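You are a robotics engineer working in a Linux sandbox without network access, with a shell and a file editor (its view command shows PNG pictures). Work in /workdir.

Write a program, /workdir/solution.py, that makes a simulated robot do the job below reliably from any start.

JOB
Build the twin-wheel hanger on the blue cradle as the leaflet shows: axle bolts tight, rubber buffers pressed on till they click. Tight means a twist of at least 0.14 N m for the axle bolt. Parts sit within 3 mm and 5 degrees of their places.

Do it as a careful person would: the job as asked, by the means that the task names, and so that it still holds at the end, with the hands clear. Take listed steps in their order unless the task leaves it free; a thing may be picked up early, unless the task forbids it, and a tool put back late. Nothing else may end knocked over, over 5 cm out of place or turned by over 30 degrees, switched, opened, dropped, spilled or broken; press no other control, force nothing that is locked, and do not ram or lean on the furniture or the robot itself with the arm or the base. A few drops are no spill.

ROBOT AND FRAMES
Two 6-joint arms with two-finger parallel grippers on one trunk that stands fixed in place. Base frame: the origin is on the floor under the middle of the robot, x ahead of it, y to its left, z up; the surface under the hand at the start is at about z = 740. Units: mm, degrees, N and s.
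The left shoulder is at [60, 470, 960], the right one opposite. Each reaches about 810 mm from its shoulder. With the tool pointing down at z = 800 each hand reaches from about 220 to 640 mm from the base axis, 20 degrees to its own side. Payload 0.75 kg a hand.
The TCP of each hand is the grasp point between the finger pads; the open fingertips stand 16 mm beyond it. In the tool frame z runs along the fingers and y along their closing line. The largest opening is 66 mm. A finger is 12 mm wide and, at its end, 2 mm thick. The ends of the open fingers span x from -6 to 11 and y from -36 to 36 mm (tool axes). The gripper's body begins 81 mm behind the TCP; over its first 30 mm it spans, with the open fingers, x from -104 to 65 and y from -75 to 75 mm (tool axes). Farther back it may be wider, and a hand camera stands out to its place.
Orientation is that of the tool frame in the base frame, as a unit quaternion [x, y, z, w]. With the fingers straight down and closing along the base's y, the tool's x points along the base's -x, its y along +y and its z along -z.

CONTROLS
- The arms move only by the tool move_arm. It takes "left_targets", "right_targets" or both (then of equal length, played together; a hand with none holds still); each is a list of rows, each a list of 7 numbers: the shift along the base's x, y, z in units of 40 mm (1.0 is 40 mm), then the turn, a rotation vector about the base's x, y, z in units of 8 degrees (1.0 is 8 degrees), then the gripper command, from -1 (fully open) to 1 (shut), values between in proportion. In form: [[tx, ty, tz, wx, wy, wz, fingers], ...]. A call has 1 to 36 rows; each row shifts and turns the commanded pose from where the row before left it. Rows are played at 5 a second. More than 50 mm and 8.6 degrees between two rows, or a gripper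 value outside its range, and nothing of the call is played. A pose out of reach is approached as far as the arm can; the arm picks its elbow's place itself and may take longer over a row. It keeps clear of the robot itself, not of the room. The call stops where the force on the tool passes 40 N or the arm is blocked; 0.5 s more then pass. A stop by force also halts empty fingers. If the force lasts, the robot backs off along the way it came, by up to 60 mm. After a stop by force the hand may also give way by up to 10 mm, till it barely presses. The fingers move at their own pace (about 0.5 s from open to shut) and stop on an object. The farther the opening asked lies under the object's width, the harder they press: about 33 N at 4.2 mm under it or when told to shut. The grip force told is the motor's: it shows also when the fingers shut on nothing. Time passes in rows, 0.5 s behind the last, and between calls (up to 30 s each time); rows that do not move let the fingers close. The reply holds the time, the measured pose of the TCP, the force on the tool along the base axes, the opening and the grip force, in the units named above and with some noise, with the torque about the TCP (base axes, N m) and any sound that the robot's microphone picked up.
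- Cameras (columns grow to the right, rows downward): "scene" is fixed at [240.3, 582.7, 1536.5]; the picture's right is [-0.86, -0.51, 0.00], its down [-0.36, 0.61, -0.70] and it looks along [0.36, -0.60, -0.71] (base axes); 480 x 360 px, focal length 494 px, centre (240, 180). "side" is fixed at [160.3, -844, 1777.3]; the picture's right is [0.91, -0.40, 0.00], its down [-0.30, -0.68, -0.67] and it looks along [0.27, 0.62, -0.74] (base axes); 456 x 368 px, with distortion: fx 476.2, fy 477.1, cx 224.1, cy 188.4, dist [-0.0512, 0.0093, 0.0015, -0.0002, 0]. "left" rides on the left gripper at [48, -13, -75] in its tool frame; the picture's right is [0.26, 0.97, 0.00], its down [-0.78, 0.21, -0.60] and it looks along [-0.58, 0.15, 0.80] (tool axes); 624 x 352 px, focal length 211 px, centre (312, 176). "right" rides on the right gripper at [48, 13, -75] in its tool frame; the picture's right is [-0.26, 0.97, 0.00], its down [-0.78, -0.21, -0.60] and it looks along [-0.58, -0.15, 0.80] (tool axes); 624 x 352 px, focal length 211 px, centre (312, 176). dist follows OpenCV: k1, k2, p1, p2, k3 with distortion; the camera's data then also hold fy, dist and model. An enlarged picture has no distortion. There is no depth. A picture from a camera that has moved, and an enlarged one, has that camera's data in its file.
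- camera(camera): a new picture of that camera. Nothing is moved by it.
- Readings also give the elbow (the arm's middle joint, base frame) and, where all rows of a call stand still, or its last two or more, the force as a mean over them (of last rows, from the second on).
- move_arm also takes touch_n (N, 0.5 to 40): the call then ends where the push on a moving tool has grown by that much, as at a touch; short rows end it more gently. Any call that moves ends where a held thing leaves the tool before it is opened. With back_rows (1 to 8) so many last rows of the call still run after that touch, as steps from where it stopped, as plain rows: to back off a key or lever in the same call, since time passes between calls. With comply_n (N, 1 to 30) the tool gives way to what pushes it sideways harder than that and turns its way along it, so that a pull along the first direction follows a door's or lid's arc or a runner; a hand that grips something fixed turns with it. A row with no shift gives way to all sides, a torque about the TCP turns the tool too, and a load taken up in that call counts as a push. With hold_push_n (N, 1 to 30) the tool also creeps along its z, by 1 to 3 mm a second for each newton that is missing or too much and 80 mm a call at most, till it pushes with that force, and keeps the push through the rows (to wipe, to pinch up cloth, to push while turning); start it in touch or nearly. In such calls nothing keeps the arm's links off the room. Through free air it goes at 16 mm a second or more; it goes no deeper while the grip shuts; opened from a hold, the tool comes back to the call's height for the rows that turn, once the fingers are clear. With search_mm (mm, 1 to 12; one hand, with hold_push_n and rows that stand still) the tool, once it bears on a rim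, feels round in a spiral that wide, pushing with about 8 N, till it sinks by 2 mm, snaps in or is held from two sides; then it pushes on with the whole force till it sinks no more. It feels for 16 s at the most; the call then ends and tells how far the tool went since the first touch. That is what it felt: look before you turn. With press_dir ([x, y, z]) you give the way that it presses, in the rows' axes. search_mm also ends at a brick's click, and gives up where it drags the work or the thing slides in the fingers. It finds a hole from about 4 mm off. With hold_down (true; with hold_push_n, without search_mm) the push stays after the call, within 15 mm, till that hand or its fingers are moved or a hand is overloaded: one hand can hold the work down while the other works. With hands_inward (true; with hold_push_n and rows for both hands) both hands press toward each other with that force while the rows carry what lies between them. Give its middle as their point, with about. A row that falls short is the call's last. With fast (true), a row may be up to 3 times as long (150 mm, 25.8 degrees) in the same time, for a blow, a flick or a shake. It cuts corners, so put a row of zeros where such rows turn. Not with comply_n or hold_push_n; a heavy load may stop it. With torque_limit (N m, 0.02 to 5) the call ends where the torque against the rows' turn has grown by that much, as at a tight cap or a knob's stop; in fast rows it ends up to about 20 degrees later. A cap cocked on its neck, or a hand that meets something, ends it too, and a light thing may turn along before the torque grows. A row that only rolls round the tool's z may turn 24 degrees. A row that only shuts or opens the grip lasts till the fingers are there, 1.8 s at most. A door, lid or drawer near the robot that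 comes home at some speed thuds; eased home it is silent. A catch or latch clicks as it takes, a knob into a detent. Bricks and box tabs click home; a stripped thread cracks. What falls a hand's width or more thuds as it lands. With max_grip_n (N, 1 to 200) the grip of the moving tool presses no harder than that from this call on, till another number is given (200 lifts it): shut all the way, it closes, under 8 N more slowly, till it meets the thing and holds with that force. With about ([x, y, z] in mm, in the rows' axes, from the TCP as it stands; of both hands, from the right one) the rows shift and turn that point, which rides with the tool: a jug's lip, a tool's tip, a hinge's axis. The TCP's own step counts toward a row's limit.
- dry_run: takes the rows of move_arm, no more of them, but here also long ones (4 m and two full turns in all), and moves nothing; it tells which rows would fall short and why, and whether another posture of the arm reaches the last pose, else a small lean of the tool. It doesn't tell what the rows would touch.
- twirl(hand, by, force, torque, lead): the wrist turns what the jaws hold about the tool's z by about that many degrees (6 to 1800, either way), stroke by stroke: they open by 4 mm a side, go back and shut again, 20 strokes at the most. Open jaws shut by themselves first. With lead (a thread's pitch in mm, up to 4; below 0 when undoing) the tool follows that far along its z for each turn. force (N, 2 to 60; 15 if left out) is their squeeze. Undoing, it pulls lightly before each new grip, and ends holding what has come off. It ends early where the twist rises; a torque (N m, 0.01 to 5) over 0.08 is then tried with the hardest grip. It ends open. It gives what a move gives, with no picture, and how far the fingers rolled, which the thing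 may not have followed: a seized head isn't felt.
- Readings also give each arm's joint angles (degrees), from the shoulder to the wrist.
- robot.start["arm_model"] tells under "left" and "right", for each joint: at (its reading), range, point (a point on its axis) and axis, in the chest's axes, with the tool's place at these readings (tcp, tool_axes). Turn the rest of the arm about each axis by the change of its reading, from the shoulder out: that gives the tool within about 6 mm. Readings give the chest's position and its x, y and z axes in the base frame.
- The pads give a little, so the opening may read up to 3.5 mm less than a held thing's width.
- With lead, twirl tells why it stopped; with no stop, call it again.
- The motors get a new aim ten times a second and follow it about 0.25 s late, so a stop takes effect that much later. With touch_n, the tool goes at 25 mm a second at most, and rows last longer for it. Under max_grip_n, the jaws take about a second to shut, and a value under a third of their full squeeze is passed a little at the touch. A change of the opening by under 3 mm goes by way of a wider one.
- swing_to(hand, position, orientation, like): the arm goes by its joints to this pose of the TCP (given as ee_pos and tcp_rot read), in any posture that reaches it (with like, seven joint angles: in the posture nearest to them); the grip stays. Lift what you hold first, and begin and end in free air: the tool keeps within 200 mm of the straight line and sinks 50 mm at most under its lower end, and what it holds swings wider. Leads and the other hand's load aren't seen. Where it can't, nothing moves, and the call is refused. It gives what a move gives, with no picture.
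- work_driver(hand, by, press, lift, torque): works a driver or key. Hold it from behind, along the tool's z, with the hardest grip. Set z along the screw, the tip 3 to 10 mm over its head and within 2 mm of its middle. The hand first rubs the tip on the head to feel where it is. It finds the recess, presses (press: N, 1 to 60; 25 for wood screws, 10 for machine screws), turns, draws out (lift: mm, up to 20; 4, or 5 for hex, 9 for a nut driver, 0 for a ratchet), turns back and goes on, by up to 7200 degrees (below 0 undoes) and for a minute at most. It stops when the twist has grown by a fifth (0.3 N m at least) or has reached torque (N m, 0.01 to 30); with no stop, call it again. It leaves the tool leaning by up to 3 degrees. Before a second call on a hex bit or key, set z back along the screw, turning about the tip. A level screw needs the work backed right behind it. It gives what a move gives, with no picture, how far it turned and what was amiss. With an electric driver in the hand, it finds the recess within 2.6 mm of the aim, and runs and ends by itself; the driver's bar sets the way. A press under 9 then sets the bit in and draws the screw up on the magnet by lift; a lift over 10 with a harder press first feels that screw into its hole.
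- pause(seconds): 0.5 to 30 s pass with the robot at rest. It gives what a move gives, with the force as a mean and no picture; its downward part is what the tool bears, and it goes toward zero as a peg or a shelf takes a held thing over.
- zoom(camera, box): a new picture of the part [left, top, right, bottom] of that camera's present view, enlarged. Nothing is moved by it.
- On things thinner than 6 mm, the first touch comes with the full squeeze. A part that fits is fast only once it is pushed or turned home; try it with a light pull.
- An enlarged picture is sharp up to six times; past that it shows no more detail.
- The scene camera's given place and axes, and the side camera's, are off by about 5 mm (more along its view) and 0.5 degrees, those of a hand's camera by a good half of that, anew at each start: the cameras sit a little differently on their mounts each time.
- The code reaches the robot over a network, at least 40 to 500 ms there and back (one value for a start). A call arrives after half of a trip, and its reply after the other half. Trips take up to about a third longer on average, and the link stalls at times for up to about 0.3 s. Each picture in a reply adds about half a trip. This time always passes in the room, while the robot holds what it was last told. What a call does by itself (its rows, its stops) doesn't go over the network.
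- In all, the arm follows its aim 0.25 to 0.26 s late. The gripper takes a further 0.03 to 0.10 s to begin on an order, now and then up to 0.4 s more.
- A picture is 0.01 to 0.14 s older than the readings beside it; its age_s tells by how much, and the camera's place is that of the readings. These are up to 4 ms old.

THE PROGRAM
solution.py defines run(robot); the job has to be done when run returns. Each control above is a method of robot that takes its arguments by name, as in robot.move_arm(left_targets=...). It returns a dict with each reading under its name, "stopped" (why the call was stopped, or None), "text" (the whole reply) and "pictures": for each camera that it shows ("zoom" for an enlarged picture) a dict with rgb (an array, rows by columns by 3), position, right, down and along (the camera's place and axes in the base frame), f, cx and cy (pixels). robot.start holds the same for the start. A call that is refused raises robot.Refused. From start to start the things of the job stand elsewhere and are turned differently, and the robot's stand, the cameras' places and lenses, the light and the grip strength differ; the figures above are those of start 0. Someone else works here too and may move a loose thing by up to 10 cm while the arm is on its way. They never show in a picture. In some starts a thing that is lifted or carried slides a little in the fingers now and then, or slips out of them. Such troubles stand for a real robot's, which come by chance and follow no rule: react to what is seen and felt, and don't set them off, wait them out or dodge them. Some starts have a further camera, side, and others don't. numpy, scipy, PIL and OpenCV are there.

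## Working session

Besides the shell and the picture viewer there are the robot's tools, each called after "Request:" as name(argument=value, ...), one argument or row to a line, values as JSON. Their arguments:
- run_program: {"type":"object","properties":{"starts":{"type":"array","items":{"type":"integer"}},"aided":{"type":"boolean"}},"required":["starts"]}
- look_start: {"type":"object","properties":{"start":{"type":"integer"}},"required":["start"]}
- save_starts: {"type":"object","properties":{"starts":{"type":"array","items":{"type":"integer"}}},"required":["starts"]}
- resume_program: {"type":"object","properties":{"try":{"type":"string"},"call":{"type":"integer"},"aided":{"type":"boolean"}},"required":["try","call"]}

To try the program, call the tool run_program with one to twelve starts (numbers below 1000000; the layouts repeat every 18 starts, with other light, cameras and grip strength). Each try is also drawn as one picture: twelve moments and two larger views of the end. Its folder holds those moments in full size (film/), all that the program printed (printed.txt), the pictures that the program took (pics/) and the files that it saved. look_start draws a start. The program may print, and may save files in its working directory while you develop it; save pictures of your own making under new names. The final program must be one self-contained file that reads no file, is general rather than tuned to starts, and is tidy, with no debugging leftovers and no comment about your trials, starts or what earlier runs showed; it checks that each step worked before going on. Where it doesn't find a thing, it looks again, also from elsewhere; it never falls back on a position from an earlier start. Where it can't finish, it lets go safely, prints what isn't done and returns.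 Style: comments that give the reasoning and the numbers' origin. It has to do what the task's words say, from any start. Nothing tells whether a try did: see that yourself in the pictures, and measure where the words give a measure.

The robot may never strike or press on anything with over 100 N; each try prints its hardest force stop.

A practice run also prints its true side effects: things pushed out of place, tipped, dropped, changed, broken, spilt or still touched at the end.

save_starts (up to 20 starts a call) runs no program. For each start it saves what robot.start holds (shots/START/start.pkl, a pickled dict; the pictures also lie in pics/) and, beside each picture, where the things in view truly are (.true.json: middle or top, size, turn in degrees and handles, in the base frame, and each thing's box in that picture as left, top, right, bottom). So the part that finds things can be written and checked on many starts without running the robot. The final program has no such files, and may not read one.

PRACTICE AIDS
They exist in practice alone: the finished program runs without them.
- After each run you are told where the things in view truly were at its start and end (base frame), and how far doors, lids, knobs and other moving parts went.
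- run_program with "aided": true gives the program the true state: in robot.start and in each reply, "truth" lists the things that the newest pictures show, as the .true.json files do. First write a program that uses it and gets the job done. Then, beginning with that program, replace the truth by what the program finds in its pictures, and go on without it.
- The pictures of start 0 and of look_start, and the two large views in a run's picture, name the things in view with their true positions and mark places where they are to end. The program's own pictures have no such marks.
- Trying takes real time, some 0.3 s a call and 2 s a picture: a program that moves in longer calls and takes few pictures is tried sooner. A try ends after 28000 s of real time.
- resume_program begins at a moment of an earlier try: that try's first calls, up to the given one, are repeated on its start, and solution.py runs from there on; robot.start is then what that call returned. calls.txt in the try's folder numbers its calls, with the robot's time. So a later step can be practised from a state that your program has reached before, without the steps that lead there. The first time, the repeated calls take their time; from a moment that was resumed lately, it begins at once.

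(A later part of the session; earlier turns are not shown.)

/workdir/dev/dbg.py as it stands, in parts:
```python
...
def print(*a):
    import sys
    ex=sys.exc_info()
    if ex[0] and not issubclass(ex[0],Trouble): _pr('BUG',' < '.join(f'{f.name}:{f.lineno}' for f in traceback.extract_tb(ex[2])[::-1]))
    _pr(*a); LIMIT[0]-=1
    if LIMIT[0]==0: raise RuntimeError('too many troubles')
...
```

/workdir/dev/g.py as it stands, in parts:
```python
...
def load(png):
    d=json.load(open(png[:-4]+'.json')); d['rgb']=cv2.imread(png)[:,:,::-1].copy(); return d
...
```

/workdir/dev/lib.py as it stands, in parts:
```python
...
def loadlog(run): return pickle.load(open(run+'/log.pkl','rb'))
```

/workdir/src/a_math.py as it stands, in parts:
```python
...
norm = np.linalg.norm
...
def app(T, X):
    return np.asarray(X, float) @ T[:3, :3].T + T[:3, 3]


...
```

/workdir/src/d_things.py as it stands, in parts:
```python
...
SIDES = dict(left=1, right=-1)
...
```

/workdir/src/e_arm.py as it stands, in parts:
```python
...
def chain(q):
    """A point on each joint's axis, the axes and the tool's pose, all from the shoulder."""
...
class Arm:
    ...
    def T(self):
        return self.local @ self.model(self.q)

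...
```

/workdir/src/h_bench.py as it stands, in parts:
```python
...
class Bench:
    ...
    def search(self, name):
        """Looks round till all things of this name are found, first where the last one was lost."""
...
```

```bash
cd /workdir && cat src/h_bench.py
```

```text
# ----------------------------------------------------------------------------------------------
# The bench: what is known to lie where, going about over it, and searching it
# ----------------------------------------------------------------------------------------------

# Poses from which the hands' cameras together show the whole bench: for each arm three rows (y), and in
# each row three places (x, lean). The middle one of the first row shows the cradle.
LOOKOUT_ROWS, LOOKOUT_PLACES = dict(left=(260, 110, 400), right=(-170, -330, -20)), ((420, 5), (330, -5), (500, 15))
CARRY_HEIGHT = BENCH + 72       # clears a bolt that stands in the hanger, the tallest thing at 63 mm
FOUND = 0.6                     # the share of a thing's outline that has to lie on edges


def spread_round(tilt):
    """Yaws that spread axes of this tilt about 30 degrees apart."""
    return np.linspace(0, 360, max(round(12 * np.sin(tilt * RAD) ** 0.7), 1), endpoint=False)


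class Bench:
    def __init__(self, robot):
        self.arms = [Arm(robot, side) for side in SIDES]
        self.cradle, self.frame, self.rest, self.board = make_cradle(), make_frame(), make_rest(), make_board()
        self.loose, self.built = [], []      # the parts that were found, and what is already on the cradle
        self.failed = []                     # the tool poses of grips that went wrong
        self.mistaken = []                   # the places where a closer look did not find what was expected
        self.lost_at, self.wood = None, 0

    @property
    def known(self):
        return [b for b in dict.fromkeys([self.cradle, self.frame, self.rest, self.board, *self.built, *self.loose]) if b.T is not None]

    def seat(self, name, side):
        return self.frame.T @ pose([0, side * (STUD_Y if name == 'buffer' else AXLE_Y), SEATS[name]])

    def seated(self, name, side):
        return next((part for part in self.built if part.name == name and (part.p - self.frame.p)[1] * side > 0), None)

    def room(self, thing=None, at=None):
        """The room for handling a thing. To a pose under a fork, a wheel comes sideways."""
        behind = [app(thing.T, thing.corners)[:, 0].max() + 12] if thing else []
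        room = Room(self.known, max([(self.cradle.p[0] if self.cradle.T is not None else 550) + 95, *behind]), self.failed)
        if at is not None and thing.name == 'wheel' and any(norm((at - self.seat('wheel', side))[:3, 3]) < 5 for side in SIDES.values()):
            room.sweep = np.outer(np.linspace(0, -SLIDE, 7), self.frame.T[:3, 0])
        return room

    # ---- going about ----

    def park_pose(self, arm):
        return pose([320, 470 * SIDES[arm.side], 1000], tool_axes(0, 0))

    def park(self, arm):
        if norm(arm.T[:3, 3] - self.park_pose(arm)[:3, 3]) > 40:
            self.travel(arm, self.park_pose(arm))

    def use(self, arm):
        for other in self.arms:
            if other is not arm:
                self.park(other)

    def travel(self, arm, goal, opening=None):
        """Straight up, across by the joints and straight down. Where the way across would dip, or swing toward
        the leaflet or the robot's trunk, it is taken higher, or nearer to the shoulder or farther from it."""
        points = np.vstack([*hand_points(FULLY_OPEN), *([app(arm.in_hand, arm.part.corners)] if arm.part else [])])
        reach = max(app(T, points)[:, 0].max() - (app(T, points)[:, 2].min() - BENCH) / 2 for T in (arm.T, goal))
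        room, ways = Room([], max(self.room().leaflet, reach)), []
        for higher, nearer in product((0, 40, 90), (0, 25, 50, -20)):
            up, over = (raised(T, max(CARRY_HEIGHT + higher - app(T, points)[:, 2].min(), 0)) for T in (arm.T, goal))
            a, b = (np.clip(arm.joints(T), LOWEST, HIGHEST) for T in (up, over))
            fold = nearer * np.array([0, -0.8, 1, 0, 0, 0])
            across = [a + (b - a) * s + fold * np.sin(np.pi * s) for s in np.linspace(0, 1, 21)]
            X = np.vstack([app(arm.local @ arm.model(q), points) for q in across])
            ways.append((min(X[:, 2].min() - CARRY_HEIGHT + 8, room.gap(X), trunk_gap(arm, X) - 15), up, across, over))
            if ways[-1][0] > 0:
                break
        _, up, across, over = max(ways, key=lambda way: way[0])
        arm.follow(np.clip([*arm.line(up), *across, *arm.line(goal, over)], LOWEST - 3, HIGHEST + 1), 30 if arm.part else 45, opening)

    # ---- looking about ----

    def orient(self, arm, view):
        """Corrects the arm's idea of where it is by the cradle in this view; tells if that could be done."""
        start = view.T = arm.model(view.q) @ arm.mount
        freedom = Freedom(view, arm.camera_doubt(view.q))
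        share, count = fit(view, [self.cradle], [freedom], self.known)[self.cradle]
        if share < FOUND or count < 40:
            view.T, freedom.doubt = start, arm.camera_doubt(view.q)
        arm.believe(view, freedom.doubt)
        return view.T is not start

    def lookouts(self, arms, near=None):
        """Takes the arms to one lookout after another, the nearest to a place first, and gives their views."""
        places = [(arm, x, LOOKOUT_ROWS[arm.side][row], lean) for row in range(3) for arm in arms for x, lean in LOOKOUT_PLACES]
        if near is not None:
            places.sort(key=lambda place: np.hypot(place[1] + 70 + 4 * place[3] - near[0], (place[2] - near[1]) / 2))
        for arm, x, y, lean in places:
            self.use(arm)
            self.travel(arm, pose([x, y, 1000], tool_axes(-15 * SIDES[arm.side], lean)), FULLY_OPEN)
            yield arm, arm.look()

    def begin(self):
        """Parks the arms, and has each find its camera's mount, the bench's grey and the cradle."""
        for arm in self.arms:
            arm.swing(arm.joints(self.park_pose(arm)))
        for arm in self.arms:
            for _, view in self.lookouts([arm]):
                if arm.grey is None:
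                    arm.find_mount(view)
                    t, seen = bench_map(view, BENCH)
                    arm.grey = view.grey = np.median(t[seen], axis=0)
                if self.cradle.T is None:
                    best = matches(view, self.cradle, BENCH + CRADLE_TOP, [0], [])[:1]
                    self.cradle.T = pose([*best[0][1][:2], BENCH]) if best else None
                if self.cradle.T is not None and self.orient(arm, view):
                    self.scan(arm, view)
                    break
                if arm is self.arms[0]:
                    self.cradle.T = None
            else:
                raise Trouble('the cradle is not to be found')

    def missing(self):
        names = [thing.name for thing in (self.frame, self.board) if thing.T is None]
        return names + [name for name in PART_NAMES if sum(part.name == name for part in self.loose + self.built) < 2]

    def search(self, name):
        """Looks round till all things of this name are found, first where the last one was lost."""
        if name in self.missing():
            for arm, view in self.lookouts(self.arms if name == 'frame' else self.arms[::-1], self.lost_at):
                self.orient(arm, view)
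                self.scan(arm, view)
                if name not in self.missing():
                    break
            else:
                self.mistaken = []
                return
        self.lost_at = None

    def forget(self, thing):
        """A thing is gone from its place. If it stood on the board, that may have been moved with all on it."""
        on_board = lambda part: self.board.T is not None and self.board.gap(part.p[None]) < 3
        gone = [thing, self.board, *filter(on_board, self.loose)] if on_board(thing) else [thing]
        self.loose, self.lost_at = [part for part in self.loose if part not in gone], thing.middle
        for other in gone:
            other.T = None

    def guesses(self, arm, view, name):
        """Places in a view where a thing may be, each with a yaw; those near where it was lost come first."""
        if name == 'frame':
            found = matches(view, self.frame, BENCH + 18, range(0, 360, 10), [])[:1]
        elif name == 'board':
            found = matches(view, self.board, BENCH + 20, range(-90, 90, 10), self.known)[:1]
        elif name == 'bolt':
            found = specks(view, self.known)[:8]
        else:
            alike = [part for part in self.built[1:] + self.loose if part.name == name or name in ('wheel', 'washer')]
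            found = matches(view, Part(name), BENCH + 16, [0], alike)[:4]
        colourless = self.lost_at is not None and name in ('washer', 'bolt')
        if self.lost_at is not None:
            found = apart(found + (strays(view, self.known) if colourless else []), 12)
            found = sorted(found, key=lambda guess: norm(guess[1] - self.lost_at))[:8]
        yield from ((place, yaw) for score, place, yaw in found if score > 0.48 or name == 'bolt' or self.lost_at is not None)
        if colourless:      # what leans on the things round about shows by its outline alone
            places = [np.array([*self.lost_at[:2] + shift, BENCH + 16]) for shift in product(range(-120, 121, 60), repeat=2)]
            places = [place for place in places if self.beside_things(place, 40) and view.shows(place) and norm(place - view.p) < 450]
            if places:
                found = match_outline(arm.enlarged(view, np.mean(places, axis=0), 140), Part(name), places, 32, self.known)
                yield from ((place, 0) for _, place in apart([(score, app(T, Part(name).centre)) for score, T in found], 20)[:4])

    def scan(self, arm, view, names=('frame', 'board', *PART_NAMES)):
        """Tries the guesses that a view gives for all that is missing."""
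        for name in names:
            if name not in self.missing() or (name in ON_BOARD and self.board.T is None):
                continue
            for place, yaw in self.guesses(arm, view, name):
                if name == 'frame':
                    self.identify_frame(arm.enlarged(view, place, 125), place, yaw)
                elif name == 'board':
                    self.identify_board(arm.enlarged(view, place, 125), place, yaw)
                else:
                    self.identify_part(arm.enlarged(view, place, 45), place, name)
                if name not in self.missing():
                    break

    def identify_frame(self, view, place, yaw):
        """The frame need not lie level."""
        self.rest.T, guess = None, self.frame_at_rest(pose(place, rz(yaw)))
        self.frame.T = raised(guess, max(BENCH + 9 - guess[2, 3], 0))
        share, count = fit(view, [self.frame], [Freedom(self.frame, [6, 6, 5, 4, 4, 4])], self.known)[self.frame]
        if share < FOUND or count < 200:
            self.frame.T = None
            return
        self.wood = 0
        self.measure_rest(view)

    def measure_rest(self, view):
        """Little of the wooden rest shows, so the views are added up. In doubt it is taken to be under the frame."""
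        z = BENCH + REST_TOP
        under_frame = bench_map(view, z)[1] & ~open_map(view, z, [self.frame])[1]
        self.wood = 0.7 * self.wood + votes(view, self.rest, z, [b for b in self.known if b is not self.rest]) + 0.05 * under_frame
        distance = norm(GRID[..., :2] - self.frame.middle[:2], axis=-1)
        templates = {yaw: np.maximum(footprint(self.rest, yaw), 0) for yaw in range(0, 360, 4)}
        for _, place, yaw in best_places(np.float32(self.wood * ramp(distance, 260, 80)), templates, z, 0.02)[:1]:
            self.rest.T = pose([*place[:2], BENCH], rz(yaw))
            fit(view, [self.rest], [Freedom(self.rest, [3, 3, 0, 0, 0, 2.5])], self.known)

    def identify_board(self, view, place, yaw):
        """The board is the same both ways round; the parts on it tell its ends apart."""
        options = []
        for turn in (yaw, yaw + 180):
            board = make_board()
            board.T, parts = pose([*place[:2], BENCH], rz(turn)), [Part(name) for name in ON_BOARD for _ in BOARD_ROWS]
            for part, y in zip(parts, BOARD_ROWS * 3):
                part.T = board.T @ pose([ON_BOARD[part.name][0], y, ON_BOARD[part.name][1]])
            fit(view, [board, *parts], [Freedom([board, *parts], [5, 5, 1, 0, 0, 4])], self.known)
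            found = fit(view, [board, *parts], [Freedom(part, [1, 1, 0, 0, 0, 0]) for part in parts], self.known, coarse=False)
            if found[board][0] > FOUND and min(count for _, count in found.values()) > 8:
                options.append((sum(share for share, _ in found.values()), board.T, [part for part in parts if found[part][0] > 0.5]))
        if options:
            _, self.board.T, parts = max(options, key=lambda option: option[0])
            self.loose += [part for part in parts if all(norm(part.p - other.p) > 10 for other in self.loose)]

    def floor(self, places, without=None):
        """The height of what lies under each place."""
        X = np.reshape(places, (-1, 3))
        eye = X.mean(0) + 1e5 * UP
        rays = unit(X - eye)
        depth = cast([b for b in self.known if not b.held and b is not without], eye, rays)[0]
        return np.maximum(eye[2] + depth * rays[:, 2], BENCH).reshape(np.shape(places)[:-1])

    def frame_at_rest(self, T):
        """How the frame comes to lie at a place: with its centre of weight as low as what is under it allows."""
        T, points = level(T, BENCH), self.frame.underside
        heights = self.floor(app(T, points), self.frame) - BENCH
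        z, *slope = linprog([1, *FRAME_WEIGHT_AT], -np.c_[np.ones(len(points)), points[:, :2]], -heights, bounds=(None, None)).x
        return raised(T, z) @ pose(R=turn_onto(UP, [-slope[0], -slope[1], 1]))

    def beside_things(self, place, distance):
        return min(thing.gap(np.array([[*place[:2], BENCH + 10]])) for thing in self.known if not isinstance(thing, Part) or thing.name == 'wheel') < distance

    def touching(self, view, part, T):
        """The pose that looks the same from this view, but in which the part has come down on what is under it."""
        sight = app(T, part.centre) - view.p
        shifts = np.outer(BENCH + np.arange(70, 0, -1) - app(T, part.centre)[2], sight / sight[2])
        X = app(T, np.vstack([circle(z * UP, radius, 6)[0] for z, radius in part.rims])) + shifts[:, None]
        under = (X[..., 2] < self.floor(X, part)).mean(1) > 0.06
        return pose(shifts[under.argmax() if under.any() else -1]) @ T

    def likely_poses(self, view, place, part):
        """Poses that put a part where this view shows a place, each with a bonus and how unsure its height and tilt are.

        It may have fallen into its seat. It may rest at one of the first two places on the line of sight that have
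        a floor under them. If it fell from a hand, it may lean any way; but without a colour to tell it from the
        drawings on the leaflet, only where there is something to lean on."""
        def seen_at(floor, T):
            z = floor + app(T, part.centre)[2]
            return pose([*(view.p + (place - view.p) * (z - view.p[2]) / (place[2] - view.p[2]))[:2], floor]) @ T

        if self.built and part.name != 'bolt':
            for seat in (self.seat(part.name, side) for side in SIDES.values() if not self.seated(part.name, side)):
                if norm(seen_at(seat[2, 3], part.resting(0, 0))[:3, 3] - seat[:3, 3]) < 15:
                    yield 0.05, 0.5, seat
        heights, others = BENCH + np.arange(60, -1, -1), [b for b in self.known if b is not part]
        line = np.array([seen_at(z + min(8 - part.height / 2, 0), np.eye(4))[:3, 3] for z in heights])
        floors = heights[np.flatnonzero(np.diff(self.floor(line, part) > heights - 0.5, prepend=False))[:3:2]]
        for floor in floors:
            if part.name != 'bolt':
                yield from ((0, 0.5, seen_at(floor, part.resting(tilt, yaw))) for tilt in part.rests for yaw in spread_round(tilt))
            elif floor == BENCH:      # here it has to match by its shading as well
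                for likeness, T in match_bolt(view, app(seen_at(floor, part.resting(80, 0)), part.centre), others):
                    yield likeness - 0.25, 0, T
        if part.fallen:
            found = match_outline(view, part, [app(seen_at(floors[0], part.resting(45, 0)), part.centre)], 18, others)
            for score, _, T in apart([(score, np.r_[app(T, part.centre), 18 * T[:3, 2]], T) for score, T in found], 8)[:4]:
                T = self.touching(view, part, T)
                if part.name in ('bush', 'buffer') or self.beside_things(app(T, part.centre), part.radius) or part.at_rest(T):
                    yield (score - 0.4 if part.name == 'bolt' else -0.08), 8, T

    def best_pose(self, view, place, part):
        """The likely pose that fits best, with its score. A place where a closer look found nothing counts for less."""
        best = 0, None
        for bonus, unsure, part.T in list(self.likely_poses(view, place, part)):
            if best[0] < 0.93 + bonus:
                aside, spin = (3.5, 12) if unsure else (1.2, 6)
                freedom = Freedom(part, [aside, aside, 1 + unsure / 3, unsure, unsure, spin], pose(part.middle))
                share, count = fit(view, [part], [freedom], self.known)[part]
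                score = share + bonus - 0.1 * sum(norm(part.middle - other) < 12 for other in self.mistaken)
                if not unsure:      # its shading has placed it already, and the outline has to agree
                    score -= 0.02 * max(freedom.steps @ freedom.steps - 3, 0)
                if score > best[0] and count > (60 if part.name == 'bolt' else 30) and has_colour(view, part, self.known):
                    best = score, part.T
        return best

    def identify_part(self, view, place, name):
        part = Part(name)
        part.fallen = self.lost_at is not None
        score, part.T = self.best_pose(view, place, part)
        note('identify', name, place, round(score, 2), *([part.middle, round(angle(part.T[:3, 2], UP))] if score else []))
        others = [other for other in self.loose + self.built[1:] if (other.name == 'wheel') == (name == 'wheel')]
        if score > 0.7 and all(norm(part.middle - other.middle) > 12 for other in others):
            self.loose.append(part)
```

```bash
cd /workdir && cat src/j_job.py
```

```text
# ----------------------------------------------------------------------------------------------
# The job, in the leaflet's order
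# ----------------------------------------------------------------------------------------------

class Job(Hands):
    def __init__(self, robot):
        super().__init__(robot)
        self.refused, self.upset = robot.Refused, False
        self.obstacles = []     # where the fingertips met something that was not seen
        self.steps = {'find the cradle': self.begin, 'put the frame on its pins': self.place_frame}
        for actions in ([('slide in the {} wheel', self.place_wheel)], [('put in the {} bush', self.place_bush)],
                        [('lay on the {} washer', self.place_washer)],
                        [('put in the {} bolt', self.place_bolt), ('tighten the {} bolt', self.tighten)],
                        [('press on the {} buffer', self.place_buffer)]):
            for name, side in SIDES.items():
                self.steps.update({words.format(name): partial(action, side) for words, action in actions})

    def choose(self, name, side):
        """The part that is in a hand already, or else the one nearest to its seat."""
        for arm in self.arms:
            if arm.part and arm.part.name == name:
                return arm.part
            if arm.part:
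                self.put_away(arm)
        self.search(name)
        parts = [part for part in self.loose if part.name == name]
        if not parts:
            raise Trouble(f'no {name} is to be found')
        return min(parts, key=lambda part: norm(part.p - self.seat(name, side)[:3, 3]))

    def inspect(self, arm, thing, seat):
        """Rises and looks at a thing that was let go at its seat; gives how far it is off (mm)."""
        self.rise(arm)
        thing.T = seat()
        self.locate(arm, thing, seat)
        note(thing.name, 'off', thing.p - seat()[:3, 3])
        return thing.p - seat()[:3, 3]

    def accept(self, part):
        self.loose.remove(part)
        self.built.append(part)

    @contextmanager
    def relying_on(self, part, arm):
        """If a grip fails for the second time at what is done within, this part may have been pushed from its place."""
        try:
            yield
        except Trouble:
            if arm.troubles:
                self.built.remove(part)
                self.loose.append(part)
            raise

    def place_frame(self):
        """The frame is lifted onto the cradle by its tail. That grip has neither the reach nor the room to set
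        it on the pins, so it is wheeled there by a fork."""
        frame, seat = self.frame, self.cradle.T @ FRAME_SEAT
        for _ in range(10):
            self.search('frame')
            if frame.T is None:
                raise Trouble('the frame is not to be found')
            at_pins = app(frame.T @ inv(FRAME_SEAT), PIVOT) - app(self.cradle.T, PIVOT)
            note('frame', frame.p - seat[:3, 3], rotvec(frame.T[:3, :3]), at_pins)
            if frame.held:
                self.put_away(next(arm for arm in self.arms if arm.part))
            elif norm(at_pins[:2]) < 2 and max(frame.p[2] - seat[2, 3], at_pins[2]) < 2.5 and norm(rotvec(frame.T[:3, :3])) < 3:
                frame.T = level(frame.T, seat[2, 3])
                self.built.append(frame)
                return
            elif self.on_cradle(frame.T):
                self.wheel_frame(seat, True)
            elif self.plan_lift(frame.T, 2):
                self.lift_frame()
            else:
                self.look_over_frame()
                if not self.plan_lift(frame.T, 2):
                    self.wheel_frame(self.place_to_lift_from(), False)
        raise Trouble('the frame does not get onto its pins')

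    def on_cradle(self, T):
        return (abs(app(inv(self.cradle.T) @ T, [*FRAME_WEIGHT_AT, 0])[:2]) < [90, 122]).all()

    def look_at_frame(self, arm):
        view = self.locate(arm, self.frame)
        if not self.on_cradle(self.frame.T):
            self.measure_rest(view)

    def look_over_frame(self):
        ways = self.room(self.frame).reaches(self.arms, self.frame, self.frame.T)
        if not ways:
            raise Trouble('the frame is out of reach')
        arm, key = min(ways, key=lambda key: ways[key][0])
        self.use(arm)
        self.travel(arm, raised(ways[arm, key][1], 70), FULLY_OPEN)
        self.look_at_frame(arm)

    def plan_lift(self, T, gap):
        """The easiest arm and grip to take the frame from a pose to the cradle, with this gap round the fingers."""
        room, options = self.room(self.frame), []
        for grip in map(tail_grip, (15, 20, 25, 30)):
            sweep = [app(T @ pose([-back, 0, 0]) @ grip, hand_points(opening)[0]) for back, opening in ((6, 46), (0, 46), (0, 38))]
            if room.gap(np.vstack(sweep), self.frame) > gap and all(norm(app(T @ grip, TIP) - spot) > 10 for spot in self.obstacles):
                options += [(strain(arm, T @ grip) + room.crowding(T @ grip, 46, self.frame) + strain(arm, stage @ grip), arm, grip)
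                            for arm in self.arms for stage in self.stages(self.frame)]
        best = min(options, key=lambda option: option[0], default=[np.inf])
        return best[1:] if best[0] < 20 else None

    def place_to_lift_from(self):
        """The nearest pose on the wooden rest that leaves room for the fingers under the tail."""
        steps = np.r_[np.arange(-36, 37, 6), np.arange(48, 200, 16), -np.arange(48, 200, 16)]
        moves = product(steps, steps, (0, 15, -15, 30, -30), (6.5, 4))
        for x, y, turn, gap in sorted(moves, key=lambda move: norm(move[:2]) + 2 * abs(move[2]) - 8 * move[3]):
            T = level(self.frame.T, BENCH) @ pose([x, y, 0]) @ about([-30, 0, 0], rz(turn))
            if abs(self.floor(app(T, self.frame.underside), self.frame).max() - BENCH - REST_TOP) < 1:      # on the rest and on nothing else
                T = self.frame_at_rest(T)
                if self.plan_lift(T, gap):
                    note('shift', x, y, turn, gap)
                    return T
        raise Trouble('there is no way to get the fingers under the frame')

    def lift_frame(self):
        frame, over = self.frame, None
        for _ in range(3):
            plan = self.plan_lift(frame.T, 2) or self.plan_lift(frame.T, 0.5)
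            if not plan:
                return
            arm, grip = plan
            behind = frame.T @ pose([-5, 0, 0]) @ grip
            if over is not None and arm is over[0] and (abs(pose_error(behind, over[1])) < 11).all():
                break
            over = arm, behind
            self.use(arm)
            self.travel(arm, raised(behind, HOVER + 15), FULLY_OPEN)
            self.look_at_frame(arm)
        note('lift', arm.side[0], round(angle(grip[:3, 2], -UP)))
        if self.descend(arm, behind, 46, 14) > 2:
            self.obstacles.append(app(frame.T @ grip, TIP))
            raise Trouble('the fingers do not get down beside the tail of the frame')
        # The fingers push the frame ahead of them, before and after they have centred it, to be sure of the touch.
        for ahead in (2.5, 4.5):
            arm.set_fingers(41)
            for _ in range(3):
                arm.nudge(frame.T @ pose([ahead, 0, 0]) @ grip, TIP)
            arm.set_fingers(0, max_grip_n=HARDEST)
        frame.T, start = arm.T @ inv(grip), arm.T
        if not 33 < arm.width < 38:
            raise Trouble('the grip on the frame failed')
        self.take_hold(arm, frame, inv(grip))
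        try:
            self.rise(arm, 14)
            self.measure_hold(arm, (frame.middle, frame.radius))
            note('hold', pose_error(inv(arm.in_hand), grip, TIP))
            if norm(rotvec((arm.in_hand @ grip)[:3, :3])) > 5:
                raise Trouble('the frame tips in the fingers')
        except Trouble:
            arm.in_hand = inv(grip)
            arm.follow(arm.line(start), 4, push=0)
            self.let_go(arm)
            arm.follow(arm.line(behind), 4, push=0)
            raise

    def wheel_frame(self, goal, onto_pins):
        """Moves the frame like a barrow: a fork is lifted, and the far end of the crossbar slides along, so that
        the grip bears no twist. On the cradle the tail is lifted 7 mm over the pins. On the bench it goes higher,
        or it would drag the rest along."""
        frame, room = self.frame, self.room(self.frame)
        floor, high = (BENCH + CRADLE_TOP, 17) if self.on_cradle(goal) else (BENCH, 36)

        def tilted(T, side, height=high):
            return level(T, floor) @ about([0, -118 * side, 0], rx(side * height / 118 / RAD))

        def ways(T):
            drag = {side: max(-self.rest.gap(app(tilted(T, side), frame.underside)), 0) if self.rest.T is not None else 0 for side in (1, -1)}
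            return {(arm, key): [(cost + strain(arm, tilted(T, key[1][0]) @ inv(T) @ tool)) / 2 + drag[key[1][0]]]
                    for (arm, key), (cost, tool, *_) in room.reaches(self.arms, frame, T).items()}

        here = ways(frame.T)
        cost, arm, key = best_carry(here, ways(goal))
        if cost > 25:       # half the turn, for now
            goal, onto_pins = self.frame_at_rest(goal @ pose(R=rz(heading((inv(goal) @ frame.T)[:, 0]) / 2))), False
            cost, arm, key = best_carry(here, ways(goal))
        if cost == np.inf:
            raise Trouble('the frame is out of reach')
        note('wheel', arm.side[0], key, round(cost, 1))
        self.pick(arm, key, frame)
        tool = lambda T, height=high: tilted(T, key[1][0], height) @ inv(arm.in_hand)
        try:
            arm.load *= 0.7
            up = tool(frame.T)
            arm.follow([*arm.line(up), *arm.line(tool(goal), up)], 8, push=0)
            if onto_pins:
                for height in (16, 13):
                    self.measure_hold(arm, (frame.middle, frame.radius))
                    arm.settle(tool(goal, height), self.lead_point(arm), 0.7, 5)
                left = arm.lower(tool(goal, 0), self.lead_point(arm), 1.5, 10, PIN_TOP - 4, 25, partial(tool, goal))
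                note('left', round(left, 1))
                arm.relax()
            else:
                arm.follow(arm.line(goal @ inv(arm.in_hand)), 5, push=arm.load)
        finally:
            self.let_go(arm)
        self.rise(arm)
        frame.T = goal
        self.look_at_frame(arm)

    def place_wheel(self, side):
        """The wheel is set on the wooden pad, which is as high as the frame's plate, and slid into the fork."""
        wheel, seat = self.choose('wheel', side), lambda: self.seat('wheel', side)
        in_fork = not wheel.held and norm(wheel.p - seat()[:3, 3]) < SLIDE - 5
        arm = self.fetch(wheel, seat(), not in_fork)
        if not in_fork:
            goal = self.bring(arm, lambda: seat() @ pose([-SLIDE, 0, 0]), planned=seat())
            arm.lower(raised(goal, -3), self.lead_point(arm), 1.5, 7)
        centred = lambda: pose([*(seat()[:2, 3] - wheel.p[:2]), 0]) @ arm.T
        try:
            arm.follow(arm.line(centred()), 6, push=1.5)
            self.measure_hold(arm, (wheel.middle, 40))
            arm.settle(centred(), self.lead_point(arm), 0.4, 6)
        finally:        # lifted from under the fork, it would take the frame along
            self.let_go(arm)
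        if norm(self.inspect(arm, wheel, seat)[:2]) > 1.5:      # the chamfer of its bore takes up 2.6 mm
            raise Trouble('the wheel is not under the hole of its fork')
        self.accept(wheel)

    def place_bush(self, side):
        """The bush falls the last 3.5 mm, as the fingertips reach under its flange."""
        if not self.seated('wheel', side):
            self.place_wheel(side)
        bush, seat = self.choose('bush', side), lambda: self.seat('bush', side)
        if bush.held or norm(bush.p - seat()[:3, 3]) > 3:
            entry = FORK_TOP - PLATE - 3.5
            arm = self.fetch(bush, raised(seat(), 3.5))
            goal = self.bring(arm, lambda: raised(seat(), 3.5), entry, watched=True)
            self.insert(arm, entry, (goal, 5.5))
            with self.relying_on(self.seated('wheel', side), arm):      # its tip pushes the wheel into line
                left = arm.lower(goal, self.lead_point(arm), 1.5, 9, entry - 10)
                note('bush left', round(left, 1))
                if left > entry - 10:
                    raise Trouble('the bush does not go into the wheel')
            self.let_go(arm)
            if norm(self.inspect(arm, bush, seat)) > 3:
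                raise Trouble('the bush is not home')
        bush.T = level(bush.T, seat()[2, 3])
        self.accept(bush)

    def place_washer(self, side):
        """A washer is as wide as the flange under it: if it lands askew, fingers that close on both bring them into line."""
        washer, bush = self.choose('washer', side), self.seated('bush', side)
        seat = lambda: pose([*app(bush.T, 27 * UP)[:2], self.seat('washer', side)[2, 3]])
        tips_at = lambda height: raised(goal, seat()[2, 3] + height - self.fingertip_height(arm, goal))
        off = washer.p - seat()[:3, 3]
        if washer.held or norm(off) > 8:
            arm = self.fetch(washer, seat())
            goal = self.bring(arm, seat, 2.0)
            arm.lower(tips_at(0.5), self.lead_point(arm), 1.0, 6)
            arm.settle(tips_at(0.5), self.lead_point(arm), 0.6, 3)
        else:       # the fingers have to close along the line on which it is off
            poses = [(10 * (1 - (T[:2, 1] @ unit(off[:2])) ** 2), T) for key, _, poses in grips(washer, seat()) if key[1] == 'top' for _, T in poses]
            (_, goal, opening), arm = min(((self.room().easiest(arm, poses, 26, washer), arm) for arm in self.arms), key=lambda way: way[0][0])
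            if goal is None:
                raise Trouble('the washer is out of reach')
            self.use(arm)
            self.travel(arm, raised(goal, HOVER), FULLY_OPEN)
            self.locate(arm, washer)
            self.descend(arm, tips_at(-2.5), opening)
            arm.settle(tips_at(-2.5), TIP, 1.0)
            arm.set_fingers(washer.width - 0.5)      # they just touch; a squeeze would shoot the washer out like a pip
        self.let_go(arm)
        if norm(self.inspect(arm, washer, seat)[:2]) > 1.8:      # so much the bush's chamfer takes up
            raise Trouble('the washer is not in line with its bush')
        self.accept(washer)

    def place_bolt(self, side):
        """The tip is aimed at the washer's hole, and from there on at the thread."""
        loose = lambda: raised(self.seat('bolt', side), THREAD)
        if 'bolt' in self.missing() and self.lost_at is not None and norm((self.lost_at - loose()[:3, 3])[:2]) < 15:
            bolt = Part('bolt')     # it may have fallen into its hole
            bolt.T = loose()
            if self.find_standing(self.go_to_bolt(bolt)[0], bolt, side) is not None:
                return self.built.append(bolt)
        if not self.seated('washer', side):
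            self.place_washer(side)
        bolt, washer = self.choose('bolt', side), self.seated('washer', side)
        planned = raised(loose(), 14)       # from here it may fall the rest of the way
        arm = self.fetch(bolt, planned)
        entry = SEATS['washer'] + washer.height - SEATS['bolt'] - THREAD
        goal = self.bring(arm, lambda: pose([*washer.p[:2], loose()[2, 3]]), entry, planned, watched=True, beside=washer)
        on_axle = self.tool_for(arm, loose(), goal)
        with self.relying_on(washer, arm):
            self.insert(arm, entry, (goal, 3.5), (on_axle, 9))
        arm.lower(raised(on_axle, max(washer.p[2] + 4 - self.fingertip_height(arm, on_axle), 1)), self.lead_point(arm), 2.0, 8, patience=5)
        note('bolt in', bolt.p - loose()[:3, 3])
        self.let_go(arm)
        self.rise(arm)
        bolt.T = loose()
        if self.find_standing(arm, bolt, side) is None:
            self.forget(bolt)
            raise Trouble('the bolt is not seen standing in its bush')
        self.accept(bolt)

    def find_standing(self, arm, bolt, side):
        """Measures a bolt that stands in its bush; gives its height over its seat, or None if it is not there.
        The second look is from a little higher, where it glints differently."""
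        was = bolt.T
        for again in (False, True):
            if again:
                self.step_back(arm)
            view = self.sight(arm, (app(self.seat('bolt', side), (bolt.grip + 2) * UP), 22))
            seat, start, options = self.seat('bolt', side), view.T, []
            for height, yaw in product((0.5, THREAD), (0, 20, 40)):
                bolt.T, view.T = raised(seat, height) @ pose(R=rz(yaw)), start
                tilt = 0.6 + height / 6
                freedom = Freedom(bolt, [0.8, 0.8, 1.5, tilt, tilt, 7], pose(app(self.frame.T, [0, side * AXLE_Y, FORK_TOP])))
                options.append((fit(view, [bolt], [freedom, Freedom(view, view.doubt)], self.known)[bolt][0] - height / 300, bolt.T))
            share, bolt.T = max(options, key=lambda option: option[0])
            note('stands', round(share, 2), bolt.p - seat[:3, 3])
            if share > 0.45:
                return bolt.p[2] - seat[2, 3]
        bolt.T = was

    def go_to_bolt(self, bolt):
        """Takes a hand over a bolt that stands; gives the arm, the lean and the first azimuth with which a stroke
        of 60 degrees round it is easiest."""
        room, options = self.room(), []
        for arm, lean, first in product(self.arms, range(10, 55, 5), range(-90, 150, 10)):
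            poses = [head_grip(bolt, lean, first - turn) for turn in (0, 30, 60)]
            cost = sum(strain(arm, T) for T in poses)
            if cost < np.inf:
                options.append((cost + sum(room.crowding(T, 34, bolt) for T in poses), arm, lean, first))
        cost, arm, lean, first = min(options, key=lambda option: option[0], default=[np.inf] * 4)
        if cost == np.inf:
            raise Trouble('the bolt is out of reach')
        note('turn', arm.side[0], lean, first, round(cost, 1))
        self.use(arm)
        self.travel(arm, raised(head_grip(bolt, lean, first - 30), HOVER), FULLY_OPEN)
        return arm, lean, first

    def tighten(self, side):
        """The leaning hand swings round the bolt in strokes of 60 degrees, from one pair of flats to the next.

        Once the bolt is tight, the head's corners prise the fingers apart. Against the hardest grip that takes
        about 0.3 N m, twice what is asked, and the thread bears it."""
        bolt = self.seated('bolt', side)
        arm, lean, first = self.go_to_bolt(bolt)
        tool = partial(head_grip, bolt, lean)
        arc = lambda start, end: [arm.joints(tool(azimuth)) for azimuth in np.linspace(start, end, 13)[1:]]
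        height = self.find_standing(arm, bolt, side)
        if height is None:
            raise Trouble('the head of the bolt is not to be made out')
        start = first - (first - heading(bolt.T[:, 0]) - 30) % 60       # here the fingers face two flats
        arm.follow(arm.line(raised(tool(start), HOVER)))
        self.descend(arm, tool(start), 34)
        arm.set_fingers(0, max_grip_n=HARDEST)
        flats, twists = 18.6, [0.0, 0.0]        # the flats are 19 mm apart, and the pads give
        for stroke in range(28):
            # Near its seat the bolt is felt in short steps, so that the fingers never ride over the corners.
            near, azimuth = min(height, THREAD) - stroke * PITCH / 6 < 1.3, start
            while azimuth > first - 60:
                step = 60 if not near else 15 if twists[-1] < np.median(twists) + 0.07 and arm.width < flats + 0.3 else 6
                arm.follow(arc(azimuth, max(azimuth - step, first - 60)), 40, 0, bool(azimuth == start), push=2)
                if not 15 < arm.width < 23:
                    raise Trouble('the fingers have lost the head of the bolt')
                idle, azimuth, flats = np.median(twists), azimuth - step, min(flats, arm.width)
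                twists.append(arm.twist)
                if min(twists[-2:]) > idle + 0.2 or (arm.width > flats + 0.9 and arm.twist > idle + 0.004 * arm.squeeze):
                    note('tight', stroke, arm.width, idle, twists[-5:], arm.squeeze)
                    self.let_go(arm, 6)
                    self.rise(arm)
                    height = self.find_standing(arm, bolt, side)
                    if height is None or height > THREAD / 2 + 0.3:
                        raise Trouble('the bolt is stiff, but its head is not seen on the washer')
                    return
            arm.follow(arc(first - 60, first), 40, 34, True)
            start = first
        raise Trouble('the bolt does not get tight')

    def place_buffer(self, side):
        """Only the click tells that a buffer is home: without it, it stands just 1 mm higher. It takes some 7 N."""
        buffer, seat = self.choose('buffer', side), lambda: self.seat('buffer', side)
        entry, clicked = STUD_TOP - PLATE, lambda: any(arm.clicked for arm in self.arms)
        on_stud = not buffer.held and norm(buffer.p - seat()[:3, 3]) < entry
        if not on_stud:
            for arm in self.arms:
                arm.clicked = False
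        if not clicked():
            upright = on_stud and angle(buffer.T[:3, 2], UP) < 8      # one that sits cocked is lifted off first
            arm = self.fetch(buffer, seat(), not on_stud)
            if not upright:
                goal = self.bring(arm, seat, entry, watched=True)
                if arm.lower(raised(goal, entry - 5), self.lead_point(arm), 1.0, 10, 2, 35) > 2.5:
                    raise Trouble('the buffer does not go onto its stud')
            try:
                arm.set_fingers(0, max_grip_n=25)
                for push in (4, 6, 9, 12, 16, 20):
                    down = np.clip(buffer.p[2] - seat()[2, 3], 0, 3.5) + 0.5
                    arm.follow(arm.line(raised(arm.T, -down)), 2, push=push)
                    if clicked():
                        break
                note('buffer', arm.clicked, push, buffer.p - seat()[:3, 3])
                arm.relax()
                # The bolts have turned the frame to the end of its play; the buffer is a handle to set it straight.
                straighten = about(app(self.cradle.T, PIVOT), rz(-heading(self.frame.T[:, 0])))
                arm.settle(straighten @ arm.T, TIP, 1.0, 6)
                for thing in self.built:
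                    thing.T = straighten @ thing.T
            finally:        # pulled up, it would take the frame along
                self.let_go(arm)
            if norm(self.inspect(arm, buffer, seat)) > 3 or not clicked():
                raise Trouble('the buffer has not clicked home')
            note('yaw', heading(self.frame.T[:, 0]))
        self.accept(buffer)

    def clear_up(self):
        for arm in self.arms:
            if arm.part:
                self.put_away(arm)
            self.park(arm)

    def attempt(self, words, action):
        """Does a step, with up to 15 tries; tells if it is done."""
        for _ in range(15):
            try:
                if self.upset:
                    self.recover()
                self.upset = False
                action()
                mark(self, words)
                return True
            except (Trouble, self.refused, ValueError, IndexError) as trouble:      # the last two: a fit with nothing to go by
                print(f'{words}: {trouble}')
                self.upset = True
        return False


def run(robot):
    job = Job(robot)
    left = list(job.steps)
    while left and job.attempt(left[0], job.steps[left[0]]):
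        del left[0]
    if not job.attempt('take the hands clear', job.clear_up):
        left.append('take the hands clear')
    print('Not done: ' + '; '.join(left) if left else 'The hanger is built.')
```

```bash
cd /workdir && ls runs | tail -30 && cat dev/lib.py | head -60 && cat dev/dbg.py && cat dev/x.py && cat dev/notes.py
```

```text
034_start222
034_start223
034_start225
034_start227
034_start230
034_start233
035_start235
035_start236
035_start240
035_start241
035_start242
035_start243
035_start244
035_start246
035_start247
035_start248
035_start249
035_start250
036_start253
036_start254
036_start255
036_start257
036_start258
036_start259
036_start260
036_start264
036_start265
036_start266
036_start267
036_start268
import glob as _g
for _f in sorted(_g.glob('/workdir/src/[a-y]_*.py')): exec(compile(open(_f).read(),_f,'exec'))
import json,pickle,glob,sys,time
np.set_printoptions(precision=2,suppress=True,linewidth=200)
def loadpic(png):
    d=json.load(open(png[:-4]+'.json')); d['rgb']=cv2.imread(png)[:,:,::-1].copy(); return d
def overlay(view,pic,bodies,scene=(),s=1):
    im=cv2.resize(pic.rgb,None,fx=s,fy=s,interpolation=cv2.INTER_CUBIC).copy()
    for b in bodies:
        e=Edges(view,pic,b,list(bodies)+list(scene))
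        if not len(e): continue
        pl,cl=e.peaks(3); ok=((abs(pl)<1.3)&(cl>.25)).any(1)
        for (u,v),k in zip(e.uv*s,ok): cv2.circle(im,(int(u),int(v)),0 if s==1 else 1,(0,255,0) if k else (255,0,255),-1)
    return im
def sheet(ims,cols,out='/workdir/dev/m.png',scale=1):
    w=max(i.shape[1] for i in ims);h=max(i.shape[0] for i in ims)
    M=np.zeros(((len(ims)+cols-1)//cols*h,w*cols,3),np.uint8)
    for k,i in enumerate(ims): M[k//cols*h:k//cols*h+i.shape[0],k%cols*w:k%cols*w+i.shape[1]]=i
    if scale!=1: M=cv2.resize(M,None,fx=scale,fy=scale,interpolation=cv2.INTER_AREA)
    cv2.imwrite(out,M[:,:,::-1])
def mkbody(d):
    n=d['name']
    if n=='finger':
        mkbody.k=1-getattr(mkbody,'k',1); b=make_fingers(0,np.eye(4))[mkbody.k]; b.T=d['T'].copy(); return b
    b={'cradle':make_cradle,'frame':make_frame,'board':make_board,'rest':make_rest}.get(n,lambda:Part(n))(); b.T=d['T'].copy(); b.held=d.get('held',False); return b
def picof(run,call):
    return Picture(loadpic(picfile(run,call)))
@lru_cache
def _picmap(run):
    calls=[int(l.split()[0]) for l in open(run+'/calls.txt') if len(l.split())>3 and l.split()[0].isdigit() and l.split()[3] in('camera','zoom')]
    files=sorted((f for f in glob.glob(run+'/pics/*.png') if not f.split('/')[-1].startswith('000')),key=lambda f:int(f.split('/')[-1].split('_')[0]))
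    return dict(zip(calls[::-1],files[::-1]))
def picfile(run,call): return _picmap(run)[call]
def viewof(run,e):
    ps=[picof(run,c) for c in e['calls']]; v=View(ps[0],e['T'].copy()); v.pictures=ps; v.grey=e['grey']
    v.fingers=[Body('finger',f.shapes,f.hiding,T) for f,T in zip(make_fingers(0,np.eye(4)),e['fingers'])]
    for p in ps:
        if v.fingers: v.mask_fingers(p)
    return v
def crop(im,uv,r,size=200):
    u,v=map(int,uv); r=int(r); p=cv2.copyMakeBorder(im,r,r,r,r,cv2.BORDER_CONSTANT); u=min(max(u,0),im.shape[1]); v=min(max(v,0),im.shape[0])
    return cv2.resize(p[v:v+2*r,u:u+2*r],(size,size),interpolation=cv2.INTER_AREA if 2*r>size else cv2.INTER_CUBIC)
def label(im,t): 
    im=im.copy(); cv2.putText(im,str(t),(2,11),0,.4,(255,255,0),1); return im
def loadlog(run): return pickle.load(open(run+'/log.pkl','rb'))


# ---- dev only ----
import pickle,time,traceback
LOG=[]; TM={}
class Spy:
    def __init__(s,r): s.r=r; s.n=0; s.start=r.start; s.Refused=r.Refused; s.truth=None; s.time=0
    def __getattr__(s,name):
        def call(**k):
            s.n+=1; t0=time.time(); o=getattr(s.r,name)(**k); TM[name]=TM.get(name,0)+time.time()-t0; s.time=o.get('time',s.time)
            for p in o.get('pictures',{}).values(): p['call']=s.n
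            if o.get('truth'): s.truth=o['truth']; LOG.append(dict(kind='truth',n=s.n,truth=o['truth']))
            if name=='move_arm' or name=='pause':
                t=o['text']; sd='left' if 'left_targets' in k else 'right'
                LOG.append(dict(kind='move',n=s.n,side=sd,text=t,time=o['time'],pos=o[sd+'_ee_pos'],rot=o[sd+'_tcp_rot'],F=o[sd+'_wrist_force'],M=o[sd+'_moment'],w=o[sd+'_gripper_width'],stopped=o['stopped']))
            return o
        return call
_pinit=Picture.__init__
def _p(self,d): _pinit(self,d); self.call=d.get('call')
Picture.__init__=_p
_fit=fit
def _bd(b): return dict(name=b.name,T=b.T.copy(),held=b.held)
def fit(views,bodies,freedoms,scene=(),coarse=True):
    import sys
    V=views if isinstance(views,list) else [views]; before=[b.T.copy() for b in bodies]; T0=V[-1].T.copy()
    r=_fit(views,bodies,freedoms,scene,coarse)
    for v in V: LOG.append(dict(kind='fit',by=sys._getframe(1).f_code.co_name,n=SPY.n,calls=[p.call for p in v.pictures],T=v.T.copy(),T0=T0,fingers=[f.T.copy() for f in v.fingers],before=before,
        bodies=[_bd(b) for b in bodies],scene=[_bd(b) for b in scene if b not in bodies],res=[r[b] for b in bodies],moved=[f.moved for f in freedoms],sd=[np.sqrt(np.diag(f.doubt)) for f in freedoms],grey=getattr(v,'grey',None)))
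    return r
_play=Arm.play
def _pl(self,*a,**k):
    import sys
    try: return _play(self,*a,**k)
    finally: LOG.append(dict(kind='play',by=sys._getframe(1).f_code.co_name+'<'+sys._getframe(2).f_code.co_name,n=SPY.n,side=self.side,T=self.T,q=self.q.copy(),aim=self.aim,way=self.way.copy(),part=None if self.part is None else self.part.T.copy(),w=self.width))
Arm.play=_pl
def dump(J):
    A=[{k:(v.copy() if hasattr(v,'copy') else v) for k,v in a.__dict__.items() if k not in('robot','part')} for a in J.arms]
    return dict(arms=A,fixed=[b.T for b in (J.cradle,J.frame,J.board,J.rest)],loose=[_bd(b) for b in J.loose],built=[_bd(b) for b in J.built],lost=J.lost_at,wood=J.wood)
def restore(J,S):
    for a,d in zip(J.arms,S['arms']): a.__dict__.update(dict(clicked=False,held_width=0,**{}),**d)
    for b,T in zip((J.cradle,J.frame,J.board,J.rest),S['fixed']): b.T=T
    def mk(d):
        if d['name']=='frame': return J.frame
        p=Part(d['name']); p.T=d['T']; return p
    J.loose=[mk(d) for d in S['loose']]; J.built=[mk(d) for d in S['built']]; J.lost_at=S.get('lost')
def resumed(robot,run,name):
    m=[e for e in pickle.load(open(f'/workdir/runs/{run}/log.pkl','rb')) if e['kind']=='mark' and e['name']==name][-1]
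    init=Arm.__init__; Arm.__init__=lambda s,r,side: s.__dict__.update(robot=r,part=None)
    J=Job(robot); Arm.__init__=init; restore(J,m['state']); robot.n=m['n']
    return J
def go_on(robot,run,name,last=None):
    """the real run from a mark on"""
    global Job
    J=resumed(robot,run,name); K=list(J.steps); K=K[K.index(name)+1:K.index(last)+1 if last else None]
    J.steps={k:J.steps[k] for k in K}; Job=lambda r:J; _run(robot)
def mark(J,name): LOG.append(dict(kind='mark',name=name,n=SPY.n,time=SPY.time,state=dump(J)))
def note(*a):
    if a[0]=='left':
        LIMIT.append(0)
        if len(LIMIT)>12: raise RuntimeError('too many barrow moves')
    t=' '.join(str(x) for x in a).replace('np.float64',''); LOG.append(dict(kind='note',n=SPY.n,text=t))
_run=run; _print=print
LIMIT=[22]
def print(*a):
    import sys
    ex=sys.exc_info()
    if ex[0] and not issubclass(ex[0],Trouble): _pr('BUG',' < '.join(f'{f.name}:{f.lineno}' for f in traceback.extract_tb(ex[2])[::-1]))
    _pr(*a); LIMIT[0]-=1
    if LIMIT[0]==0: raise RuntimeError('too many troubles')
def _pr(*a): _print(SPY.n,*[str(x).replace('; the commanded pose is now the measured one','')[:(50 if str(x).startswith('Not done') else 130)] for x in a]); LOG.append(dict(kind='note',n=SPY.n,text='!! '+' '.join(map(str,a))))
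def run(robot):
    global SPY
    SPY=Spy(robot); np.set_printoptions(precision=1,suppress=True,linewidth=200); t=time.time()
    try: dev(SPY)
    except Exception: _pr(' < '.join(f'{f.name}:{f.lineno}' for f in traceback.extract_tb(__import__('sys').exc_info()[2])[::-1]),traceback.format_exc().strip().split('\n')[-1])
    finally:
        pickle.dump(LOG,open('log.pkl','wb')); _pr('calls',SPY.n,'sim',round(SPY.time),'real',round(time.time()-t))
def upto(robot,last):
    global Job
    J=Job(robot); K=list(J.steps); J.steps={k:J.steps[k] for k in K[:K.index(last)+1]}; Job=lambda r:J; _run(robot)
def dev(robot): _run(robot)
import pickle,glob,sys
for a in sys.argv[1].split(','):
  for r in sorted(glob.glob(f'/workdir/runs/{a}')):
    L=pickle.load(open(r+'/log.pkl','rb')); lo=int(sys.argv[2]) if len(sys.argv)>2 else 0; hi=int(sys.argv[3]) if len(sys.argv)>3 else 1e9
    print(r.split('/')[-1],' | '.join(f"{e['n']} {e['text']}" for e in L if e['kind']=='note' and lo<=e['n']<=hi))
```

```bash
cd /workdir && cat > dev/guard.py <<'EOF'
import pickle,glob,sys,re
for r in sorted(glob.glob('/workdir/runs/'+sys.argv[1])):
    try: L=pickle.load(open(r+'/log.pkl','rb'))
    except Exception: continue
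    out=[]
    for e in L:
        if e['kind']=='move' and ('out of reach' in e['text'] or 'other arm' in e['text']):
            m=re.search(r'(left|right) hand out of reach[^\n]*',e['text'])
            out.append((e['n'],e['side'],(m.group(0)[:260] if m else e['text'][:200])))
    if out:
        print(r.split('/')[-1],len(out))
        for o in out[:int(sys.argv[2])]: print('   ',*o)
EOF
python3 dev/guard.py '03[3-6]*' 4
```

```text
036_start259 1
    751 right right hand out of reach, approached as far as the arm can: row 11 (row 11: the arm would meet the other arm; short by 7.0 mm and 1.0 degrees)
036_start266 28
    602 left left hand out of reach, approached as far as the arm can: row 1 (row 1: the arm would meet the other arm; short by 10.0 mm and 1.0 degrees)
    629 left left hand out of reach, approached as far as the arm can: row 2 (row 2: the arm would meet the other arm; short by 5.0 mm and 1.0 degrees)
    631 left left hand out of reach, approached as far as the arm can: row 1 (row 1: the arm would meet the other arm; short by 4.0 mm and 1.0 degrees)
    672 left left hand out of reach, approached as far as the arm can: row 1 (row 1: the arm would meet the other arm; short by 3.0 mm and 0.0 degrees)
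```

```bash
cd /workdir && cat > dev/t40.py <<'EOF'
exec(open('/workdir/dev/lib.py').read())
def pts(side,q):
    sh=np.array([60,470*SIDES[side],960.]); P,A,T=chain(q)
    return [sh,sh+P[2],sh+P[3],sh+app(T,[0,0,-95]),sh+T[:3,3]], sh+app(T,[48,0,-75])
def segd(a,b,c,d):
    s=np.linspace(0,1,15)[:,None]; X=a+(b-a)*s; Y=c+(d-c)*s
    return norm(X[:,None]-Y[None],axis=-1).min()
def table(ql,qr):
    L,_=pts('left',ql); R,_=pts('right',qr)
    return np.array([[segd(L[i],L[i+1],R[j],R[j+1]) for j in range(4)] for i in range(4)])
if __name__=='__main__':
  for r in sorted(glob.glob('/workdir/runs/'+sys.argv[1])):
    try: Lg=loadlog(r)
    except Exception: continue
    q={}; best=None; guard={e['n'] for e in Lg if e['kind']=='move' and 'other arm' in e['text']}; shown=0
    for e in Lg:
        if e['kind']=='play':
            q[e['side']]=e['q']
            if len(q)==2:
                if abs(q['left'][0])<15 or abs(q['right'][0])<15: continue
                t=table(q['left'],q['right'])
                if e['n'] in guard and shown<3: print('GUARD',r[-12:],e['n'],e['by'],'\n',t.round(), q); shown+=1
                elif e['n'] not in guard and (best is None or t.min()<best[0]): best=(t.min(),e['n'],e['by'],t)
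    if best: print(r[-12:],round(best[0]),best[1],best[2],np.unravel_index(best[3].argmin(),(4,4)))
EOF
python3 dev/t40.py '03[56]*' 2>&1 | sed 's/np.int64//g'
```

```text
035_start236 150 244 nudge<lower ((1), (3))
035_start242 218 908 nudge<lower ((2), (3))
035_start243 211 676 follow<travel ((3), (3))
035_start244 192 695 nudge<lower ((3), (2))
035_start246 124 606 nudge<lower ((1), (3))
035_start248 166 412 set_fingers<let_go ((1), (3))
036_start253 213 274 nudge<lower ((3), (3))
036_start254 109 437 set_fingers<let_go ((1), (3))
036_start255 163 611 set_fingers<let_go ((3), (2))
036_start257 121 516 nudge<lower ((1), (3))
036_start258 174 947 set_fingers<let_go ((3), (2))
GUARD 036_start259 751 follow<travel 
 [[578. 370. 370. 378.]
 [468. 171. 114. 111.]
 [468. 171. 114. 111.]
 [571. 274. 202. 169.]] {'left': array([-54.56,  53.73,  61.52,  49.25,  85.37,  61.57]), 'right': array([53.38, 26.36, 92.26, -1.94, 45.17, -4.48])}
036_start259 229 563 nudge<lower ((3), (3))
036_start260 179 498 set_fingers<let_go ((2), (3))
036_start264 115 549 set_fingers<let_go ((1), (3))
036_start265 161 837 set_fingers<let_go ((3), (2))
GUARD 036_start266 602 nudge<take_aim 
 [[559. 348. 346. 354.]
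 [474. 176. 115. 111.]
 [474. 176. 115. 111.]
 [576. 280. 204. 164.]] {'left': array([-45.8 ,  52.92,  62.85,  50.71,  81.23,  64.42]), 'right': array([53.82, 38.92, 71.64,  0.28, 48.04,  2.15])}
GUARD 036_start266 629 follow<insert 
 [[561. 348. 346. 353.]
 [477. 178. 119. 115.]
 [477. 178. 119. 115.]
 [578. 282. 206. 168.]] {'left': array([-45.31,  53.19,  61.73,  50.16,  81.1 ,  65.06]), 'right': array([53.82, 38.92, 71.64,  0.28, 48.04,  2.15])}
GUARD 036_start266 631 nudge<take_aim 
 [[561. 348. 347. 353.]
 [477. 178. 119. 115.]
 [477. 178. 119. 115.]
 [578. 282. 206. 168.]] {'left': array([-45.33,  53.16,  61.81,  50.29,  81.12,  64.91]), 'right': array([53.82, 38.92, 71.64,  0.28, 48.04,  2.15])}
036_start266 88 860 nudge<lower ((1), (3))
036_start267 169 726 set_fingers<let_go ((2), (3))
036_start268 137 677 nudge<lower ((3), (1))
```

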